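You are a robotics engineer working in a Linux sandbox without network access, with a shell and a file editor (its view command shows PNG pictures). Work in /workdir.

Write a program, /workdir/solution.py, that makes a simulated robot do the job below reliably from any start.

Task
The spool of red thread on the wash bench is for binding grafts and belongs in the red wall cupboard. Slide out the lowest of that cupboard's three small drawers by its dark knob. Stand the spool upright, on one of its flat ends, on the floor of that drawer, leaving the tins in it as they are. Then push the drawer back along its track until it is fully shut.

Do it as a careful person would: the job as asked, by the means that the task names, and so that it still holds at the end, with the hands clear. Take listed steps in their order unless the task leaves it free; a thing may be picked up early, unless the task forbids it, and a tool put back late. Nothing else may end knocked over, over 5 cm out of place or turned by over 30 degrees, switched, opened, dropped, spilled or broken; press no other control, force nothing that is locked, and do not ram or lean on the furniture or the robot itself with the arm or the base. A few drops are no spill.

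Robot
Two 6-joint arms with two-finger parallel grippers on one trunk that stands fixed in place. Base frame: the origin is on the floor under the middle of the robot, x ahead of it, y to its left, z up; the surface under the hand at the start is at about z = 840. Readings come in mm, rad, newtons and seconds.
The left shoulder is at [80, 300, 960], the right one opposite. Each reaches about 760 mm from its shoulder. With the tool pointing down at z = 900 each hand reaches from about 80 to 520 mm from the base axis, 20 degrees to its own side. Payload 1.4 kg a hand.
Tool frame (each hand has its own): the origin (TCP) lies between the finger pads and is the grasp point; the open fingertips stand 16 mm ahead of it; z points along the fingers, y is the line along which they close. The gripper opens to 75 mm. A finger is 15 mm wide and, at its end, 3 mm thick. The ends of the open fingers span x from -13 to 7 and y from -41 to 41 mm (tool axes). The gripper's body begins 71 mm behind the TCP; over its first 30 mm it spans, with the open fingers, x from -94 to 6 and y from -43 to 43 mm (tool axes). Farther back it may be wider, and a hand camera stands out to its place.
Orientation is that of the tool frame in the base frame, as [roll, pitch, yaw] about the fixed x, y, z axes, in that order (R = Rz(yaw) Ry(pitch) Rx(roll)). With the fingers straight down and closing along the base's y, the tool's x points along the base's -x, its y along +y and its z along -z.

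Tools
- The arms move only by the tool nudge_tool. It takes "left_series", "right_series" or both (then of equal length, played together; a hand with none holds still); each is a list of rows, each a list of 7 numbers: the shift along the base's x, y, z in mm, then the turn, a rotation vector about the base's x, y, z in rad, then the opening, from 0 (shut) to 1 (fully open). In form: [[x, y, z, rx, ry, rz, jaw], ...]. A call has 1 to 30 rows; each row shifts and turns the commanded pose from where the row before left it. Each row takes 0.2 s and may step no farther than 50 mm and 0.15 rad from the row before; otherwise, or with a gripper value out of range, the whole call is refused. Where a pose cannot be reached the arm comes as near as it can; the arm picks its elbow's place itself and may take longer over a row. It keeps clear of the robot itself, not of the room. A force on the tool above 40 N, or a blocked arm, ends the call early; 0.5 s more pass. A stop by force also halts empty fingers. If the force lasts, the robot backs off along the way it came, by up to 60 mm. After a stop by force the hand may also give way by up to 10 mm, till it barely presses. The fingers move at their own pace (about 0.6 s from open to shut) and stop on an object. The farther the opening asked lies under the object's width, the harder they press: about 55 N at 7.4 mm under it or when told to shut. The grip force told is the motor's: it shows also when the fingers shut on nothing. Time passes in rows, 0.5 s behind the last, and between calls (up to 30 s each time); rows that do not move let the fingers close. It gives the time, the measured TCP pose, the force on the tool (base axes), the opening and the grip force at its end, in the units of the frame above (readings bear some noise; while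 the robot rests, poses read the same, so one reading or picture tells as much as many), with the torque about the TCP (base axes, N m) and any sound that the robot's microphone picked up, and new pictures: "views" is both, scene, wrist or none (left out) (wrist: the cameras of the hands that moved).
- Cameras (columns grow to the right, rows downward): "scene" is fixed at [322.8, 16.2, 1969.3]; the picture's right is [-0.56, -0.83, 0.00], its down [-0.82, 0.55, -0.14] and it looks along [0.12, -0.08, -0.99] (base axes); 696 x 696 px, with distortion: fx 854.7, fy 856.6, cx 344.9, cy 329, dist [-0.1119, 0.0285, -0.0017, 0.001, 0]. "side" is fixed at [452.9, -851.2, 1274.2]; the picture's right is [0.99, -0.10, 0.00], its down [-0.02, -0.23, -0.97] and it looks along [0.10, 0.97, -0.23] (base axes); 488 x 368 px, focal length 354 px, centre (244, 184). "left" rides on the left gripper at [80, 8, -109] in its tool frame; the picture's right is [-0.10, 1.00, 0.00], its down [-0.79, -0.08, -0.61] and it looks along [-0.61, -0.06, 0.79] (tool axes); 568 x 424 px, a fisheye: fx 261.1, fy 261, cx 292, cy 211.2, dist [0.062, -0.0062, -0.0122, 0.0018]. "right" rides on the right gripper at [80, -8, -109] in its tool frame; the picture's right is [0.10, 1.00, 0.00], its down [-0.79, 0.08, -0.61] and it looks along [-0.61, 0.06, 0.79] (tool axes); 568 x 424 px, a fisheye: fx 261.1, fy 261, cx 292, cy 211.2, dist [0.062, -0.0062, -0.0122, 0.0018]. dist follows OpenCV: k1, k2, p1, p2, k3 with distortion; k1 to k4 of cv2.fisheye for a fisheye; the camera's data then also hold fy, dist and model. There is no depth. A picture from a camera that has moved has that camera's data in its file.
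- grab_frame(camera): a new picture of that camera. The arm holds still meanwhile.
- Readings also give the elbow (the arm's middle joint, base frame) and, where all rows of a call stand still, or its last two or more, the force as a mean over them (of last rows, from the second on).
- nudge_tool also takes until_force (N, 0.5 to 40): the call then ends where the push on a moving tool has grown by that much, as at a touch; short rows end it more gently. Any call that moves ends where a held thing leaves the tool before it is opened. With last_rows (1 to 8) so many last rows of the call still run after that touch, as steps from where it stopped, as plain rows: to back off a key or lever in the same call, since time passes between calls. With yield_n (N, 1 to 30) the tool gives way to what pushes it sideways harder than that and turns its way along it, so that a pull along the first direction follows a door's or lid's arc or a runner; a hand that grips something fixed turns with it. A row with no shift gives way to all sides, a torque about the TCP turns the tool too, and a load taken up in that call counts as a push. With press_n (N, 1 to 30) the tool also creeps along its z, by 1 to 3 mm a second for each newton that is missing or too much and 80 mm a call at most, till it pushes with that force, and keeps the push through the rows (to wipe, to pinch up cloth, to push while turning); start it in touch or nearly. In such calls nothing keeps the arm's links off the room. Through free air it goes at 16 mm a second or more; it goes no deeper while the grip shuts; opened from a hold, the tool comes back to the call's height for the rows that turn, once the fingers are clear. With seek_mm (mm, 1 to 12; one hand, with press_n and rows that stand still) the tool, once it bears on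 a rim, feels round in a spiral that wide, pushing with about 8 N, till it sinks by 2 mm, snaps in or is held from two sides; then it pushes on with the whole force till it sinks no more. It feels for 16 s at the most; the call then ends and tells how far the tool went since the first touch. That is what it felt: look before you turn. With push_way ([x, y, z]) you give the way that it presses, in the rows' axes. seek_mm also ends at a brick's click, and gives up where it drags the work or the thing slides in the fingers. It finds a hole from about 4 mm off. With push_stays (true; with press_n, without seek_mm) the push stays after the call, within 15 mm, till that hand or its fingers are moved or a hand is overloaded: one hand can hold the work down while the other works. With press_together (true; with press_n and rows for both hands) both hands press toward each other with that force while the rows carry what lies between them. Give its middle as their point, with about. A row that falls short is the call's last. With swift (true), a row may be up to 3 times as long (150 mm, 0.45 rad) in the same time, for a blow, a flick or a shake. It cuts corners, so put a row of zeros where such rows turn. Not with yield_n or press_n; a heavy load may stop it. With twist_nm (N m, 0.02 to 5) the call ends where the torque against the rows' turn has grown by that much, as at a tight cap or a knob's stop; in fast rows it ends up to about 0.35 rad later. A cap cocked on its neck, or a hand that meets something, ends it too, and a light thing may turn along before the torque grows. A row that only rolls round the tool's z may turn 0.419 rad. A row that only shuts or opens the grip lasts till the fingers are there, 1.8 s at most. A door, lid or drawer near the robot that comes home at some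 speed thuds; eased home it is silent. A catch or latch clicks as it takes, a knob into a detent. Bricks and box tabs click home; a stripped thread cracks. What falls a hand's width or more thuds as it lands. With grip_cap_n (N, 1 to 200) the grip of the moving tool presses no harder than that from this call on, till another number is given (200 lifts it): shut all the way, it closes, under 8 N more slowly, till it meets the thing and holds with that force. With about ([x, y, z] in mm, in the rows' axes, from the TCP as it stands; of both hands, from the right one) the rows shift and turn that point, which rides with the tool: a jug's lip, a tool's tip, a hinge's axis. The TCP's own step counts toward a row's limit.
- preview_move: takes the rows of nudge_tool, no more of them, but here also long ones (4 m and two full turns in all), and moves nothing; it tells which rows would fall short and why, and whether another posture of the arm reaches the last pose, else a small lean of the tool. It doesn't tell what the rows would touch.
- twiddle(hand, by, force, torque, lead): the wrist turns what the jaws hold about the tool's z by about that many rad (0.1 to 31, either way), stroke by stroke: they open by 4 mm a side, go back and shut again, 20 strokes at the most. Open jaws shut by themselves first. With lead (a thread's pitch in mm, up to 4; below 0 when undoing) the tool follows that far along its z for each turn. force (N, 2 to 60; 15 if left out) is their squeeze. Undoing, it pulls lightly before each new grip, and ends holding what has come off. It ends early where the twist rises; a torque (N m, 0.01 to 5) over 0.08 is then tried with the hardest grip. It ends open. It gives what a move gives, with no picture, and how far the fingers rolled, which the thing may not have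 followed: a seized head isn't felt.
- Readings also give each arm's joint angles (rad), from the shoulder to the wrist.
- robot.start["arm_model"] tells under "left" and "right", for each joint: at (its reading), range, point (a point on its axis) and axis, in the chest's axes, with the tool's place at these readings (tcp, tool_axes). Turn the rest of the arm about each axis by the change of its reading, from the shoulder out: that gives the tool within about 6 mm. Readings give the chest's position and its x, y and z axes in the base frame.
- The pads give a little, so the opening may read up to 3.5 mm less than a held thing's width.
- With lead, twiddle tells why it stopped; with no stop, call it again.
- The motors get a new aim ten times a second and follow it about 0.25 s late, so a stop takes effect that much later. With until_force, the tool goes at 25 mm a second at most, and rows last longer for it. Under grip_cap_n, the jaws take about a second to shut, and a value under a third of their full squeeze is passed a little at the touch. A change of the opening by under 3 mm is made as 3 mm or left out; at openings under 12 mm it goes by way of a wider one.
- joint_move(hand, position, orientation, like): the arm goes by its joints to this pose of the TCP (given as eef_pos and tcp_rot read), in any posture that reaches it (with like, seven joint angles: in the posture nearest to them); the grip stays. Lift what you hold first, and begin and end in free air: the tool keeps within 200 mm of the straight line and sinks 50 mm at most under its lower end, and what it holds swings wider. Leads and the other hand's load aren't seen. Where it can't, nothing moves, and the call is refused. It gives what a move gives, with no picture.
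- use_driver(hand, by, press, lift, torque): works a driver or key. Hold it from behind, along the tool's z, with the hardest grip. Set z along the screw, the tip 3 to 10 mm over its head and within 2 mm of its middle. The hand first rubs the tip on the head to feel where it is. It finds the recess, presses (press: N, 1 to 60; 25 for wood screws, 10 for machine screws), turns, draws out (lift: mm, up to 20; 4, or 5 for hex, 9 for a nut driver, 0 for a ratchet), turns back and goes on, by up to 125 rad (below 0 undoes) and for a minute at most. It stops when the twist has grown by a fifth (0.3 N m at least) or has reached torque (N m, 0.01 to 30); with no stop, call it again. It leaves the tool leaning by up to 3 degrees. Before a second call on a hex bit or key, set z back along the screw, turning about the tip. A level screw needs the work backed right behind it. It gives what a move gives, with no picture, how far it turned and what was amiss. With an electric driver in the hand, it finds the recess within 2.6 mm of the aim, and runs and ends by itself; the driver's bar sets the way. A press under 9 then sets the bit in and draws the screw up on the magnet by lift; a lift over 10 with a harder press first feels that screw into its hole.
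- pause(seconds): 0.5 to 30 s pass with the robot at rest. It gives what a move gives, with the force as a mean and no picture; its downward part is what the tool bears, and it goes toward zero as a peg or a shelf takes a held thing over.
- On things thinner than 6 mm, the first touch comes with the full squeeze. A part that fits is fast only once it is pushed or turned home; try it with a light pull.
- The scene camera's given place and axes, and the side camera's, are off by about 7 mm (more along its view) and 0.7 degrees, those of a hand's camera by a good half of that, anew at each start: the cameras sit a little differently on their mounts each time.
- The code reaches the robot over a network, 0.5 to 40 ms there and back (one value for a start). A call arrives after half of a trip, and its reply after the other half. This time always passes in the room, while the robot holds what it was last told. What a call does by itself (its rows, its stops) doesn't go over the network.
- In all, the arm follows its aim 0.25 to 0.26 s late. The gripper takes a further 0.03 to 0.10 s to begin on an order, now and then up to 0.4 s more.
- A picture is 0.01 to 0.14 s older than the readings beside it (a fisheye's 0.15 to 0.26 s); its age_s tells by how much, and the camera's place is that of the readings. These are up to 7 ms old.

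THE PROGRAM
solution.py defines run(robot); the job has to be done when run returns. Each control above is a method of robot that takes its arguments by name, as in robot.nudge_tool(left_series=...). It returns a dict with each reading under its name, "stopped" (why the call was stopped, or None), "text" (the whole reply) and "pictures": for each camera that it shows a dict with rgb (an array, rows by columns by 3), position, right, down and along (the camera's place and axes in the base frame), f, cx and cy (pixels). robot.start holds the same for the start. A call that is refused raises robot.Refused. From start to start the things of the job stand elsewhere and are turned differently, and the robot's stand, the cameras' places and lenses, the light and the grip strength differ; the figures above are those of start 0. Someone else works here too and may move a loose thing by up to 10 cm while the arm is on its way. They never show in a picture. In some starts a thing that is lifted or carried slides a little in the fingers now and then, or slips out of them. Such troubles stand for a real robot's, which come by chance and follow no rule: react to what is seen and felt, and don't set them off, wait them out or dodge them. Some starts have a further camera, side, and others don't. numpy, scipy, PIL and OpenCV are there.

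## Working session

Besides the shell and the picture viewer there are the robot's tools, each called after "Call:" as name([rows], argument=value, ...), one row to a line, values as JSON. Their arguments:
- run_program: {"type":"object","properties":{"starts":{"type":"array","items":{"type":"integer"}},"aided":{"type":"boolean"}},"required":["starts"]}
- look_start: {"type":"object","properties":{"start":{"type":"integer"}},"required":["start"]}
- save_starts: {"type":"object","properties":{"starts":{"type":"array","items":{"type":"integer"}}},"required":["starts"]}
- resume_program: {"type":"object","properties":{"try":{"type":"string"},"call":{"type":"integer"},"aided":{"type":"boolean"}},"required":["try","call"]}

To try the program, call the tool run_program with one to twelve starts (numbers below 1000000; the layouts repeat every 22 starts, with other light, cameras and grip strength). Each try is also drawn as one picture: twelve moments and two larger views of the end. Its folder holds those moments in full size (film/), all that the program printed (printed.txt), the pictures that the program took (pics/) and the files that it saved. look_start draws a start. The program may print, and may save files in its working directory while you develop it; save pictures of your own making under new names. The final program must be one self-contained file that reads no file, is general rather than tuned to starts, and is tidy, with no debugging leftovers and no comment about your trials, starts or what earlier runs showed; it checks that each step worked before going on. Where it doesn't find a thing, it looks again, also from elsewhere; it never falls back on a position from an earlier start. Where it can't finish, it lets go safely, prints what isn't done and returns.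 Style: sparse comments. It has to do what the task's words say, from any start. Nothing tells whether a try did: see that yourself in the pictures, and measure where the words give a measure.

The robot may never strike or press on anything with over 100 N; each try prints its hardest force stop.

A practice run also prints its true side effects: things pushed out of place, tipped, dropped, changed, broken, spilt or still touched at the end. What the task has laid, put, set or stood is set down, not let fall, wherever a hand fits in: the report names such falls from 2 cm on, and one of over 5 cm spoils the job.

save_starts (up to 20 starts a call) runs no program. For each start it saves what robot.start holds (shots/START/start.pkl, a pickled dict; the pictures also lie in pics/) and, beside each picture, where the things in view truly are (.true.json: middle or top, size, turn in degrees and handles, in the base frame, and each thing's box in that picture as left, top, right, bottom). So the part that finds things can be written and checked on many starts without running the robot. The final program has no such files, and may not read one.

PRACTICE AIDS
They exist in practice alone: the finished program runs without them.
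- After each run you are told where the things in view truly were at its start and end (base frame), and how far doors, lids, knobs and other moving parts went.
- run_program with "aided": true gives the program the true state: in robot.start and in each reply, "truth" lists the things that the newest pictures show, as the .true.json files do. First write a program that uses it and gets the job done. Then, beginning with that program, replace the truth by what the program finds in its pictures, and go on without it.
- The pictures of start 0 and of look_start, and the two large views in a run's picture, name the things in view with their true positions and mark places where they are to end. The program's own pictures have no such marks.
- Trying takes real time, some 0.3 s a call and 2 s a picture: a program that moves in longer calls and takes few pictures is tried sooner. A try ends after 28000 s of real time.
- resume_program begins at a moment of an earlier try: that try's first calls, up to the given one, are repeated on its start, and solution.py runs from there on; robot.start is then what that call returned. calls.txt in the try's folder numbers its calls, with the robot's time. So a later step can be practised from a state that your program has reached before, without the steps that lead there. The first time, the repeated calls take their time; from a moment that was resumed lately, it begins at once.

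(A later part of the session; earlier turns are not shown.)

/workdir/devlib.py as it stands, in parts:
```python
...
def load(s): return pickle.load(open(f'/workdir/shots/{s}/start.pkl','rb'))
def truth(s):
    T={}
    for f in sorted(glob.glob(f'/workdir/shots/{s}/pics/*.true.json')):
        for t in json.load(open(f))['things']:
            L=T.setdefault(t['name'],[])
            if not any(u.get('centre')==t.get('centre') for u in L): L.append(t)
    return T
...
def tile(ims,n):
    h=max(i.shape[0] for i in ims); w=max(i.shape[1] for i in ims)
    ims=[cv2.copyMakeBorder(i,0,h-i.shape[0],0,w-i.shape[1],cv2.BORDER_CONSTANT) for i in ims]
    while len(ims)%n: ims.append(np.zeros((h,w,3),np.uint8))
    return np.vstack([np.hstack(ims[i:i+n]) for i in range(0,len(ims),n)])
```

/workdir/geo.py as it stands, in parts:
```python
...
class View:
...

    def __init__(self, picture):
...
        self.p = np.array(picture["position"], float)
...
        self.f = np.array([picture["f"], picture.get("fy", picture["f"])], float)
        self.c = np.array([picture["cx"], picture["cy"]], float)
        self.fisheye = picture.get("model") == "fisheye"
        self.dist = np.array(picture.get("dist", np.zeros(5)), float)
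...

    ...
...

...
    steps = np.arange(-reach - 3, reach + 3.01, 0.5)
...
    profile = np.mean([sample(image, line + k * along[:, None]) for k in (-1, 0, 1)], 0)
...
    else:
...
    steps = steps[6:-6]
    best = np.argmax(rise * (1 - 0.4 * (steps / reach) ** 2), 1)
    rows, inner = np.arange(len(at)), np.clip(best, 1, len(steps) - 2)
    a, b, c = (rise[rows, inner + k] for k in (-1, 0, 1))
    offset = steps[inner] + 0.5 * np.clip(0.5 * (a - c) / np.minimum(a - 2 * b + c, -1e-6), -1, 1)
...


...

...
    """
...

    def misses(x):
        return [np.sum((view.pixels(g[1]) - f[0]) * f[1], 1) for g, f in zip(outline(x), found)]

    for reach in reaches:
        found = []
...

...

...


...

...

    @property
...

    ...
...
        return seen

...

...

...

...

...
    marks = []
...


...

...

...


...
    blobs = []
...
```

View /workdir/tmp/a.png

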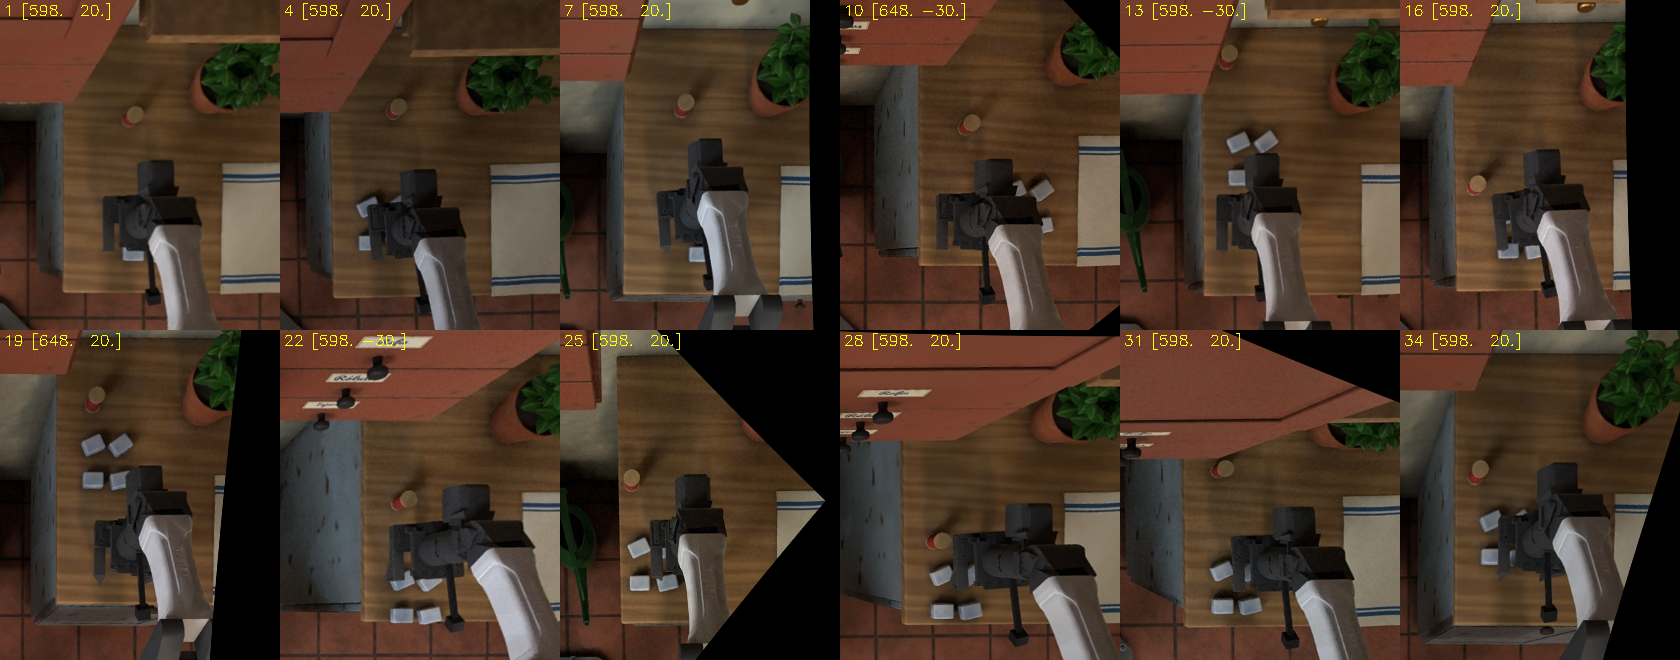

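```bash
cd /workdir
mkdir -p old; mv src/* old/
cat > src/10_base.py <<'E'
"""Puts the spool of red thread into the lowest drawer of the red wall cupboard.

The left hand works the drawer, the right hand carries the spool. The arms' readings are a few millimetres
and degrees off, so each hand corrects them by fitting models of the cupboard or the spool to its pictures.
Lengths are in mm, angles in rad.
"""
import itertools
import math

import cv2
import numpy as np
from scipy.ndimage import map_coordinates
from scipy.spatial import cKDTree
from scipy.spatial.transform import Rotation

AHEAD, LEFT, UP = np.eye(3)
DEG = math.pi / 180

# The cupboard's frame: origin at the tip of the lowest knob when shut, x into the cupboard, z up.
TRAVEL = 158.0
PITCH = 88.5
KNOB = np.array([7.6, 11.0, 11.0])
FACE, PANEL_BACK, PANEL_HALF, PANEL_LOW, PANEL_TOP = 24.0, 36.0, 168.0, -29.0, 55.5
LABEL_HALF, LABEL_LOW, LABEL_TOP = 35.2, 23.7, 48.1
SEAM = 57.3
FLOOR, WALL_IN, WALL_OUT, WALL_TOP = -18.0, 151.0, 159.0, 42.0
TIN_HEIGHT = 22.0

SPOOL_HALF, SPOOL_RADIUS = 22.0, 15.8
THREAD_HALF, THREAD_RADIUS = 18.0, 13.3

FULL_GAP = 75.0


class Failed(Exception):
    """A step could not be done."""


def unit(v):
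    v = np.asarray(v, float)
    return v / (np.linalg.norm(v, axis=-1, keepdims=True) + 1e-12)


def rot(vector):
    return Rotation.from_rotvec(vector).as_matrix()


def rotvec(matrix):
    return Rotation.from_matrix(matrix).as_rotvec()


def aim(heading, tilt):
    """Tool axes with level jaws, the fingers tilted from straight down toward a heading."""
    return rot(heading * UP) @ rot(-tilt * LEFT) @ np.diag([-1.0, 1.0, -1.0])


def box_distance(points, low, high):
    d = np.maximum(np.asarray(low) - points, points - np.asarray(high))
    return np.linalg.norm(np.maximum(d, 0), axis=-1) + np.minimum(d.max(-1), 0)
E
cat > src/20_vision.py <<'E'


class View:
    """A picture with its lens and its place."""

    def __init__(self, picture):
        self.rgb = cv2.GaussianBlur(np.asarray(picture["rgb"], np.float32), (0, 0), 0.6)
        self.size = np.array(self.rgb.shape[1::-1])
        self.p = np.array(picture["position"], float)
        self.R = rot(rotvec(np.array([picture[k] for k in ("right", "down", "along")], float).T))
        self.f = np.array([picture["f"], picture.get("fy", picture["f"])], float)
        self.c = np.array([picture["cx"], picture["cy"]], float)
        self.fisheye = picture.get("model") == "fisheye"
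        self.dist = np.array(picture.get("dist", np.zeros(5)), float)
        self.clear = np.ones(self.rgb.shape[:2], np.uint8)
        r, g, b = np.moveaxis(cv2.GaussianBlur(self.rgb, (0, 0), 0.8) + 6, -1, 0)
        self.red, self.blue = np.log(r / g), np.log(b / g)

    def pixels(self, local):
        x, y, z = np.moveaxis(np.asarray(local, float), -1, 0)
        if self.fisheye:
            r = np.hypot(x, y) + 1e-9
            a = np.minimum(np.arctan2(r, z), 1.4)
            k = a * np.polyval(np.r_[self.dist[::-1], 1], a * a) / r
            u, v = x * k, y * k
        else:
            k1, k2, p1, p2, k3 = self.dist
            z = np.maximum(z, 1.0)
            x, y = np.clip(x / z, -1.2, 1.2), np.clip(y / z, -1.2, 1.2)
            s = x * x + y * y
            k = 1 + s * (k1 + s * (k2 + s * k3))
            u = x * k + 2 * p1 * x * y + p2 * (s + 2 * x * x)
            v = y * k + p1 * (s + 2 * y * y) + 2 * p2 * x * y
        return np.stack([u, v], -1) * self.f + self.c

    def project(self, points):
        return self.pixels((np.asarray(points, float) - self.p) @ self.R)

    def rays(self, pixels):
        n = (np.asarray(pixels, float) - self.c) / self.f
        if self.fisheye:
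            r = np.linalg.norm(n, axis=-1, keepdims=True) + 1e-9
            a = np.minimum(r, 1.4)
            for _ in range(8):
                a = np.minimum(r / np.polyval(np.r_[self.dist[::-1], 1], a * a), 1.4)
            return np.concatenate([n / r * np.sin(a), np.cos(a)], -1) @ self.R.T
        flat = cv2.undistortPoints(n.reshape(-1, 1, 2), np.eye(3), self.dist).reshape(n.shape)
        return unit(np.concatenate([flat, np.ones_like(flat[..., :1])], -1)) @ self.R.T

    def at_height(self, pixels, z):
        rays = self.rays(pixels)
        return self.p + rays * (z - self.p[2]) / np.minimum(rays[..., 2:], -1e-3)

    def shows(self, pixels):
        inside = np.all((pixels > 3) & (pixels < self.size - 4), -1)
        if self.fisheye:
            inside &= np.linalg.norm((pixels - self.c) / self.f, axis=-1) < 1.08
        u, v = np.moveaxis(np.clip(pixels, 0, self.size - 1).astype(int), -1, 0)
        return inside & (self.clear[v, u] > 0)

    def cover(self, points, margin=7):
        """Marks the picture of a convex body as hidden."""
        hull = cv2.convexHull(np.round(self.project(points)).astype(np.int32))
        cv2.fillConvexPoly(self.clear, hull, 0)
        cv2.polylines(self.clear, [hull], True, 0, margin)

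    def move(self, shift, turn):
        self.p, self.R = self.p + shift, rot(turn) @ self.R


def sample(image, pixels, order=1):
    flat = np.reshape(pixels, (-1, 2))
    return map_coordinates(image, flat[:, ::-1].T, order=order, mode="nearest").reshape(pixels.shape[:-1])


def find_edges(image, at, normal, reach, dark_line):
    """Searches along the normals for the best rise or dark line; gives its offsets and contrasts."""
    steps = np.arange(-reach - 3, reach + 3.01, 0.5)
    along = normal[:, ::-1] * [1, -1]
    line = at[:, None] + steps[:, None] * normal[:, None]
    profile = np.mean([sample(image, line + k * along[:, None]) for k in (-1, 0, 1)], 0)
    shifted = [profile[:, k:len(steps) - 12 + k] for k in range(13)]
    if dark_line:
        rise, level = np.minimum(shifted[0], shifted[12]) - shifted[6], np.maximum(shifted[0], shifted[12])
    else:
        rise, level = shifted[7] + shifted[8] - shifted[5] - shifted[4], shifted[8] + shifted[4]
    steps = steps[6:-6]
    best = np.argmax(rise * (1 - 0.4 * (steps / reach) ** 2), 1)
    rows, inner = np.arange(len(at)), np.clip(best, 1, len(steps) - 2)
    a, b, c = (rise[rows, inner + k] for k in (-1, 0, 1))
    offset = steps[inner] + 0.5 * np.clip(0.5 * (a - c) / np.minimum(a - 2 * b + c, -1e-6), -1, 1)
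    return offset, np.where(best == inner, b / (np.abs(level[rows, inner]) + 10), 0)


def fit_outline(view, outline, sigma, reaches, guess=None):
    """Fits parameters, expected at 0 +- sigma, so that a model's outline lies on the picture's edges.

    outline(x) lists groups of (image, points, tangents, bright sides, weights) in the camera's frame; a
    group without bright sides is a dark line. Gives the parameters and, for each group, the weight of
    the points that found their edge and of those in view.
    """
    sigma = np.asarray(sigma, float)
    x = np.zeros(len(sigma)) if guess is None else np.array(guess, float)

    def misses(x):
        return [np.sum((view.pixels(g[1]) - f[0]) * f[1], 1) for g, f in zip(outline(x), found)]

    for reach in reaches:
        found = []
        for image, points, tangents, sides, weights in outline(x):
            at = view.pixels(points)
            normal = unit((view.pixels(points + tangents) - at)[:, ::-1] * [1, -1])
            if sides is not None:
                normal[np.sum(normal * (view.pixels(points + sides) - at), 1) < 0] *= -1
            offset, contrast = find_edges(image, at, normal, reach, sides is None)
            seen = view.shows(at) * weights
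            found.append((at + offset[:, None] * normal, normal, seen * np.clip(contrast / 0.08 - 0.4, 0, 1), seen))
        weights, scale = np.concatenate([f[2] for f in found]), 0.3 * reach
        miss = np.concatenate(misses(x))
        J = np.array([np.concatenate(misses(x + d)) - miss for d in np.diag(0.01 * sigma)]).T / 0.01
        step = np.zeros(len(x))
        for _ in range(4):
            w = weights / (1 + ((miss + J @ step) / scale) ** 2) ** 2 / scale ** 2
            step = -np.linalg.solve(J.T @ (w[:, None] * J) + np.eye(len(x)), J.T @ (w * miss) + x / sigma)
        x = x + sigma * step
    return x, np.array([(np.sum(f[2] * (np.abs(m) < 1.2)), np.sum(f[3])) for f, m in zip(found, misses(x))])


def fit_fingers(view, p, R, gap):
    """How far the hand camera sits from its given place, in tool axes, and how sure that is."""
    outer = np.array([[6, 3.2, 13], [6, 7.1, -10], [6, 15.4, -30], [6, 22.1, -46]])
    inner = np.array([[-11.2, 0, 11], [-20.2, 0, 0], [-29.2, 0, -14], [-38.5, 0, -28]])
    marks = [(np.array([6, y, 16.4]), LEFT, UP) for y in (1.2, 1.5, 1.8)]
    for line, side in ((outer, LEFT), (inner, -LEFT)):
        marks += [(a + t * (b - a), unit(b - a), side) for a, b in zip(line, line[1:]) for t in (0.17, 0.5, 0.83)]
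    marks = np.array(marks)
    marks[:, 0, 1] += gap / 2
    points, tangents, sides = np.concatenate([marks, marks * [1, -1, 1]]).swapaxes(0, 1)
    axes, origin = R.T @ view.R, (view.p - p) @ R

    def outline(x):
        return [(view.rgb[..., 0], (points - origin - x) @ axes, tangents @ axes, sides @ axes, 1.0)]

    shift, ((hit, seen),) = fit_outline(view, outline, [3, 3, 3], (10, 7, 4, 2))
    return shift, hit / max(seen, 1)


class Cupboard:
    """Where the cupboard is and how far its lowest drawer is out."""

    def __init__(self, origin):
        self.origin, self.yaw, self.out = np.array(origin, float), 0.0, 0.0

    @property
    def axes(self):
        return rot(self.yaw * UP)

    def world(self, points):
        return np.asarray(points, float) @ self.axes.T + self.origin

    def local(self, points):
        return (points - self.origin) @ self.axes

    @staticmethod
    def per_drawer(points, out):
        return np.concatenate([points + [-out * (i == 0), 0, PITCH * i] for i in range(3)])

    @staticmethod
    def in_sight(points, eye, out):
        """Which points on the drawers' fronts the lowest one doesn't hide."""
        seen = np.ones(len(points), bool)
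        for x in (FACE - out, PANEL_BACK - out):
            t = (x - eye[0]) / np.maximum(points[:, 0] - eye[0], 1e-6)
            _, y, z = (eye + t[:, None] * (points - eye)).T
            seen &= ~((t > 0) & (points[:, 0] > x + 15) & (np.abs(y) < PANEL_HALF + 2) & (z > PANEL_LOW) & (z < PANEL_TOP + 2))
        return seen

    def search(self, view, shifts, turns):
        """The changes of the camera's place that best put pale labels and dark knobs on red fronts."""
        label = [[FACE, y, z] for y in (-27, 27) for z in (30, 42)]
        knob = [[KNOB[0], y, 0] for y in (-4, 4)]
        paint = [[FACE, y, z] for y in (-46, 46) for z in (5, 36)]
        points = self.per_drawer(np.array(label + knob + paint, float), self.out)
        sight = self.in_sight(points, self.local(view.p), self.out)
        light = np.log(cv2.GaussianBlur(view.rgb, (0, 0), 1.2).mean(2) + 6)
        offsets, ranked = self.world(points) - view.p - shifts[:, None], []
        for turn in turns:
            at = view.pixels(offsets @ (rot(turn) @ view.R))
            red, lit, seen = (a.reshape(-1, 3, 10) for a in
                              (sample(view.red, at, 0), sample(light, at, 0), view.shows(at) & sight))
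            seen_paint = seen[..., 6:] + 1e-3
            red, lit = (np.average(a[..., 6:], -1, seen_paint, keepdims=True) - a for a in (red, lit))
            lit[..., :4] *= -1
            match = np.clip(np.minimum(red / 0.3, lit / 0.25), -0.3, 1) * seen
            score = (match[..., :4].sum(-1) + 2 * match[..., 4:6].sum(-1)).sum(-1)
            ranked += [(score[i], np.r_[shifts[i], turn]) for i in np.argsort(-score)[:12]]
        return [change for _, change in sorted(ranked, key=lambda r: -r[0])]

    def fit(self, view, guess, sigma):
        """Refines a change of the camera's place (shift, turn) and of the drawer's travel."""
        marks = [([FACE, y, z], LEFT, side) for y in np.linspace(-30, 30, 7)
                 for z, side in ((LABEL_LOW, UP), (LABEL_TOP, -UP))]
        marks += [([FACE, s * LABEL_HALF, z], UP, -s * LEFT) for z in np.linspace(28, 44, 5) for s in (-1, 1)]
        label, label_tangents, label_sides = np.array(marks).swapaxes(0, 1)
        seams = np.array([[FACE + 1, y, SEAM + PITCH * i] for y in np.linspace(-155, 155, 20)
                          for i in range(self.out > 10, 2)])
        angles = np.arange(14)[:, None] * math.pi / 7
        pale, axes = view.rgb[..., 1:].mean(2), self.axes

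        def outline(x):
            eye, R, out = self.local(view.p + x[:3]), axes.T @ rot(x[3:6]) @ view.R, self.out + x[6]
            labels = self.per_drawer(label, out)
            centres = self.per_drawer(KNOB[0] * AHEAD[None], out)[:, None]
            toward = (eye - centres) / KNOB
            across = unit(np.cross(toward, LEFT + 0.01))
            rim = np.cos(angles) * across + np.sin(angles) * np.cross(unit(toward), across)
            knobs, knob_tangents, knob_sides = (a.reshape(-1, 3) for a in (
                centres + KNOB * rim, unit(KNOB * np.cross(toward, rim)), unit(KNOB * rim)))
            groups = [(pale, labels, np.tile(label_tangents, (3, 1)), np.tile(label_sides, (3, 1))),
                      (view.rgb[..., 0], knobs, knob_tangents, knob_sides),
                      (view.rgb[..., 0], seams, LEFT, None)]
            return [(image, (points - eye) @ R, tangents @ R, None if sides is None else sides @ R,
                     self.in_sight(points, eye, out)) for image, points, tangents, sides in groups]

        return fit_outline(view, outline, sigma, (6, 5, 3, 2, 2), np.r_[guess, 0])

    def best_fit(self, view, shifts, turns, sigma):
        fits = [self.fit(view, guess, sigma) for guess in self.search(view, shifts, turns)[:12:3]]
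        return max(fits, key=lambda fit: fit[1][:, 0].sum())


def grid(*ranges):
    return np.array(list(itertools.product(*ranges)), float)


def spool_outline(centre, axis, eye):
    """Points, tangents and inward sides of the outline of the red thread."""
    toward = eye - centre
    height = toward @ axis
    front = unit(toward - height * axis)
    side = np.cross(axis, front)
    away = max(toward @ front, 2 * SPOOL_RADIUS)
    slope = (abs(height) - THREAD_HALF) / away
    hidden = max(slope, 0) * math.sqrt(SPOOL_RADIUS ** 2 - THREAD_RADIUS ** 2)
    near = math.copysign(1, height)
    marks = []
    for s in (-1, 1):
        out = THREAD_RADIUS / away * front + s * math.sqrt(1 - (THREAD_RADIUS / away) ** 2) * side
        for t in np.linspace(1.5 - THREAD_HALF, max(THREAD_HALF - 2 - hidden, -12), 9):
            marks.append((centre + THREAD_RADIUS * out + near * t * axis, axis, -out))
        radius = SPOOL_RADIUS if s * height > THREAD_HALF else THREAD_RADIUS
        for a in np.linspace(-1, 1, 9) * math.asin(0.8 * THREAD_RADIUS / radius):
            out = math.cos(a) * front + math.sin(a) * side
            marks.append((centre + radius * out + s * THREAD_HALF * axis, np.cross(axis, out), -s * axis))
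    return np.array(marks).swapaxes(0, 1)


def fit_spool(view, centre, axis, sigma):
    """Fits the spool's shift and turn, then the camera's rise and lean; gives these and the share matched."""
    thread = np.maximum(view.rgb[..., 0] - 1.75 * view.rgb[..., 1] + 0.3 * view.rgb[..., 2], -200)
    thread = np.clip(thread + 40, 0, None)

    def outline(x):
        eye, R = view.p + x[6] * UP, rot([x[7], x[8], 0]) @ view.R
        points, tangents, sides = spool_outline(centre + x[:3], rot(x[3:6]) @ axis, eye)
        return [(thread, (points - eye) @ R, tangents @ R, sides @ R, 1.0)]

    x, ((hit, seen),) = fit_outline(view, outline, np.maximum(sigma, 1e-4), (8, 6, 4, 2, 2))
    return x, hit / max(seen, 16)


def thread_blobs(view):
    """Middles and solid angles of the patches as red as the thread."""
    mask = (view.red > 0.85) & (view.red + view.blue > 0.6) & (view.rgb[..., 0] > 18)
    _, _, stats, middles = cv2.connectedComponentsWithStats(mask.astype(np.uint8))
    blobs = []
    for area, middle in zip(stats[1:, 4], middles[1:]):
        if area >= 25:
            ray, right, down = view.rays(middle + [[0, 0], [1, 0], [0, 1]])
            blobs.append((middle, area * np.linalg.norm(np.cross(right - ray, down - ray))))
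    return sorted(blobs, key=lambda blob: -blob[1])
E
cat > build.sh <<'E'
#!/bin/bash
cd /workdir
cat src/10_base.py src/20_vision.py src/30_arm.py src/40_job.py > solution.py 2>/dev/null
cp solution.py geo.py
[ "$1" = dev ] && cat src/90_dev.py >> solution.py
python3 -c "import solution"
E
chmod +x build.sh; ./build.sh
cat > t_scene.py <<'E'
from geo import *
from devlib import *
import time
for s in range(40):
    st=load(s); T=truth(s); K=np.array(T['grafting drawer'][0]['handles'][0])
    v=View(st['pictures']['scene']); c=Cupboard(K); t=time.time()
    r=np.arange(-24,25,3)
    x,h=c.best_fit(v,grid(r,r,(-12,0,12)),[np.zeros(3)],[8,8,10,.008,.008,.008,.01])
    P=np.array([[550,-280,840.]]); a=v.project(P); v.move(x[:3],x[3:6])
    print(s,x[:3].round(0),np.degrees(x[3:6]).round(1),h.round(0).tolist(),'bench shift',(v.at_height(a,840)-P).round(0)[0,:2],round(time.time()-t,1),end=' ')
    sp=np.array(T['thread spool'][0]['centre']); B=[v.at_height(m,sp[2]) for m,a in thread_blobs(v)]
    B=[b for b in B if np.linalg.norm(b-sp)<40]
    if B:
        x,q=fit_spool(v,B[0],UP,[10,10,0,0,0,0,0,0,0]); print('spool err',(B[0]+x[:3]-sp).round(0)[:2],round(q,2))
    else: print()
E
python3 t_scene.py
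```

```text
0 [ 11.   3. -16.] [ 0.2 -0.2  0.3] [[69.0, 72.0], [39.0, 42.0], [35.0, 40.0]] bench shift [13. 12.] 0.1 spool err [ 2. 14.] 0.38
1 [6. 3. 7.] [ 0.3  0.2 -0. ] [[67.0, 72.0], [30.0, 42.0], [8.0, 40.0]] bench shift [2. 7.] 0.1 
2 [-4.  2.  7.] [-0.1  0.1  0.9] [[68.0, 72.0], [36.0, 42.0], [38.0, 40.0]] bench shift [5. 1.] 0.1 spool err [5. 1.] 0.97
3 [ 5. -5. -4.] [ 0.5 -0.3 -0.5] [[68.0, 72.0], [19.0, 42.0], [0.0, 40.0]] bench shift [7. 6.] 0.1 
4 [ 12.  -1. -10.] [-0.7 -0.2 -1. ] [[66.0, 72.0], [22.0, 42.0], [6.0, 40.0]] bench shift [  9. -16.] 0.1 spool err [ 2. 12.] 0.31
5 [ 6. -1.  8.] [-0.2 -0.3 -0.8] [[68.0, 72.0], [36.0, 42.0], [35.0, 40.0]] bench shift [ 12. -10.] 0.1 
6 [11.  5.  1.] [-0.1  0.5 -0.1] [[70.0, 72.0], [39.0, 42.0], [35.0, 40.0]] bench shift [2. 2.] 0.1 spool err [-6. 10.] 0.3
7 [ 2.  9. 12.] [-0.1  0.   0.1] [[68.0, 72.0], [39.0, 42.0], [38.0, 40.0]] bench shift [6. 6.] 0.1 spool err [5. 0.] 0.86
8 [ 4. -2.  7.] [-0.4 -0.3 -0.3] [[68.0, 72.0], [39.0, 42.0], [37.0, 40.0]] bench shift [ 11. -12.] 0.1 spool err [5. 0.] 0.92
9 [ 5. -3. -1.] [-0.  -0.2  0.1] [[71.0, 72.0], [39.0, 42.0], [25.0, 40.0]] bench shift [10. -4.] 0.1 spool err [6. 0.] 0.69
10 [ 4. -5.  2.] [-0.2  0.4 -0. ] [[69.0, 72.0], [38.0, 42.0], [34.0, 40.0]] bench shift [ -3. -10.] 0.2 spool err [6. 0.] 0.86
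11 [13. -5.  8.] [ 0.   0.2 -0. ] [[70.0, 72.0], [37.0, 42.0], [38.0, 40.0]] bench shift [10. -7.] 0.1 spool err [6. 0.] 0.86
12 [ 9. -2. -1.] [ 0.2 -0.4 -0.2] [[69.0, 72.0], [39.0, 42.0], [35.0, 40.0]] bench shift [15.  2.] 0.1 spool err [5. 0.] 0.88
13 [ 7. -1.  2.] [ 0.  -0.1 -0.7] [[68.0, 72.0], [38.0, 42.0], [34.0, 40.0]] bench shift [ 7. -4.] 0.1 spool err [6. 0.] 0.79
14 [ 5. -2.  0.] [-0.8  0.3  0.1] [[69.0, 72.0], [37.0, 42.0], [36.0, 40.0]] bench shift [  2. -19.] 0.1 spool err [6. 1.] 0.89
15 [ 4.  0. -2.] [-0.5 -0.2  0.1] [[68.0, 72.0], [39.0, 42.0], [38.0, 40.0]] bench shift [  7. -10.] 0.1 spool err [ 5. -0.] 0.83
16 [ 7. -4.  7.] [-0.1  0.4 -0.7] [[70.0, 72.0], [37.0, 42.0], [37.0, 40.0]] bench shift [ -2. -10.] 0.1 
17 [7. 0. 5.] [-0.4 -0.1 -0.4] [[70.0, 72.0], [39.0, 42.0], [31.0, 40.0]] bench shift [10. -8.] 0.1 
18 [ 9.  2. -1.] [0.1 0.3 0.4] [[57.0, 72.0], [22.0, 42.0], [1.0, 40.0]] bench shift [6. 3.] 0.1 spool err [ 6. -3.] 0.72
19 [ 9. -4.  6.] [-0.1 -0.   0.3] [[71.0, 72.0], [39.0, 42.0], [37.0, 40.0]] bench shift [13. -7.] 0.1 spool err [5. 1.] 0.89
20 [ 4.  2. -6.] [ 1.4 -0.  -0.2] [[69.0, 72.0], [39.0, 42.0], [35.0, 40.0]] bench shift [ 1. 33.] 0.1 spool err [5. 0.] 0.9
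21 [ 4. -4.  3.] [ 0.4 -0.1  0.5] [[68.0, 72.0], [39.0, 42.0], [32.0, 40.0]] bench shift [9. 7.] 0.1 spool err [6. 0.] 0.83
22 [5. 3. 8.] [-0.   0.3  0. ] [[70.0, 72.0], [36.0, 42.0], [35.0, 40.0]] bench shift [ 0. -0.] 0.1 spool err [6. 1.] 0.92
23 [8. 4. 7.] [-0.5  0.2 -0. ] [[68.0, 72.0], [39.0, 42.0], [38.0, 40.0]] bench shift [  7. -10.] 0.1 spool err [5. 1.] 0.92
24 [3. 0. 3.] [ 0.1 -0.2  0.1] [[68.0, 72.0], [24.0, 42.0], [1.0, 40.0]] bench shift [9. 1.] 0.1 
25 [8. 6. 6.] [-0.2  0.3 -0.9] [[68.0, 72.0], [40.0, 42.0], [38.0, 40.0]] bench shift [ 2. -4.] 0.1 spool err [-9.  9.] 0.64
26 [ 7. -4.  8.] [-0.4  0.2 -0.5] [[66.0, 72.0], [36.0, 42.0], [17.0, 40.0]] bench shift [  3. -16.] 0.1 spool err [ 6. -0.] 0.82
27 [-0.  5. -4.] [ 0.1 -0.4 -0.1] [[66.0, 72.0], [36.0, 42.0], [13.0, 40.0]] bench shift [7. 8.] 0.1 
28 [ 8.  2. -7.] [ 0.2 -0.  -0.5] [[64.0, 72.0], [28.0, 42.0], [11.0, 40.0]] bench shift [3. 9.] 0.1 spool err [6. 0.] 0.78
29 [12. -3.  5.] [ 0.4 -0.1  0.1] [[68.0, 72.0], [36.0, 42.0], [31.0, 40.0]] bench shift [14.  5.] 0.1 spool err [-9.  2.] 0.34
30 [11.  5.  0.] [-0.1  0.6  0.2] [[66.0, 72.0], [35.0, 42.0], [19.0, 40.0]] bench shift [-0.  5.] 0.1 
31 [10.  7.  6.] [ 0.1 -0.3 -0.3] [[60.0, 72.0], [12.0, 42.0], [2.0, 40.0]] bench shift [13.  6.] 0.1 spool err [ 8. -2.] 0.78
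32 [2. 2. 0.] [ 0.1  0.3 -0.4] [[63.0, 72.0], [20.0, 42.0], [3.0, 40.0]] bench shift [-3.  5.] 0.1 
33 [16. -5.  3.] [ 0.1  0.2 -0.3] [[68.0, 72.0], [39.0, 42.0], [38.0, 40.0]] bench shift [12. -4.] 0.1 spool err [-12.   3.] 0.33
34 [15. -6. -4.] [-0.3  0.6  0. ] [[71.0, 72.0], [37.0, 42.0], [36.0, 40.0]] bench shift [  2. -10.] 0.1 spool err [6. 0.] 0.89
35 [12. -3. 10.] [-0.2  0.4 -0.3] [[71.0, 72.0], [39.0, 42.0], [33.0, 40.0]] bench shift [  5. -10.] 0.1 spool err [ 5. -1.] 0.71
36 [ 7. -2. -8.] [0.1 0.5 0.2] [[68.0, 72.0], [21.0, 42.0], [1.0, 40.0]] bench shift [-1.  2.] 0.1 
37 [-2. -8.  3.] [-0.3 -0.7 -0.2] [[69.0, 72.0], [39.0, 42.0], [37.0, 40.0]] bench shift [ 13. -17.] 0.1 spool err [ 5. -0.] 0.83
38 [8. 6. 2.] [-0.4  0.2 -0.5] [[67.0, 72.0], [35.0, 42.0], [22.0, 40.0]] bench shift [ 1. -6.] 0.2 
39 [6. 3. 1.] [-0.4  0.1 -1.3] [[69.0, 72.0], [39.0, 42.0], [20.0, 40.0]] bench shift [ 4. -9.] 0.1 
```

```bash
cd /workdir && ls && cat build.sh && cat src/10_base.py
```

```text
build.sh
devlib.py
geo.py
old
pics
runs
shots
solution.py
src
start0
summ.py
t_cup.py
t_cup2.py
t_fing.py
t_fing2.py
t_place.py
t_rect.py
t_scene.py
tmp
#!/bin/bash
cd /workdir
cat src/10_base.py src/20_vision.py src/30_arm.py src/40_job.py > solution.py 2>/dev/null
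cp solution.py geo.py
[ "$1" = dev ] && cat src/90_dev.py >> solution.py
python3 -c "import solution"
"""Puts the spool of red thread into the lowest drawer of the red wall cupboard.

The left hand works the drawer, the right hand carries the spool. The arms' readings are a few millimetres
and degrees off, so each hand corrects them by fitting models of the cupboard or the spool to its pictures.
Lengths are in mm, angles in rad.
"""
import itertools
import math

import cv2
import numpy as np
from scipy.ndimage import map_coordinates
from scipy.spatial import cKDTree
from scipy.spatial.transform import Rotation

AHEAD, LEFT, UP = np.eye(3)
DEG = math.pi / 180

# The cupboard's frame: origin at the tip of the lowest knob when shut, x into the cupboard, z up.
TRAVEL = 158.0
PITCH = 88.5
KNOB = np.array([7.6, 11.0, 11.0])
FACE, PANEL_BACK, PANEL_HALF, PANEL_LOW, PANEL_TOP = 24.0, 36.0, 168.0, -29.0, 55.5
LABEL_HALF, LABEL_LOW, LABEL_TOP = 35.2, 23.7, 48.1
SEAM = 57.3
FLOOR, WALL_IN, WALL_OUT, WALL_TOP = -18.0, 151.0, 159.0, 42.0
TIN_HEIGHT = 22.0

SPOOL_HALF, SPOOL_RADIUS = 22.0, 15.8
THREAD_HALF, THREAD_RADIUS = 18.0, 13.3

FULL_GAP = 75.0


class Failed(Exception):
    """A step could not be done."""


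def unit(v):
    v = np.asarray(v, float)
    return v / (np.linalg.norm(v, axis=-1, keepdims=True) + 1e-12)


def rot(vector):
    return Rotation.from_rotvec(vector).as_matrix()


def rotvec(matrix):
    return Rotation.from_matrix(matrix).as_rotvec()


def aim(heading, tilt):
    """Tool axes with level jaws, the fingers tilted from straight down toward a heading."""
    return rot(heading * UP) @ rot(-tilt * LEFT) @ np.diag([-1.0, 1.0, -1.0])


def box_distance(points, low, high):
    d = np.maximum(np.asarray(low) - points, points - np.asarray(high))
    return np.linalg.norm(np.maximum(d, 0), axis=-1) + np.minimum(d.max(-1), 0)
```

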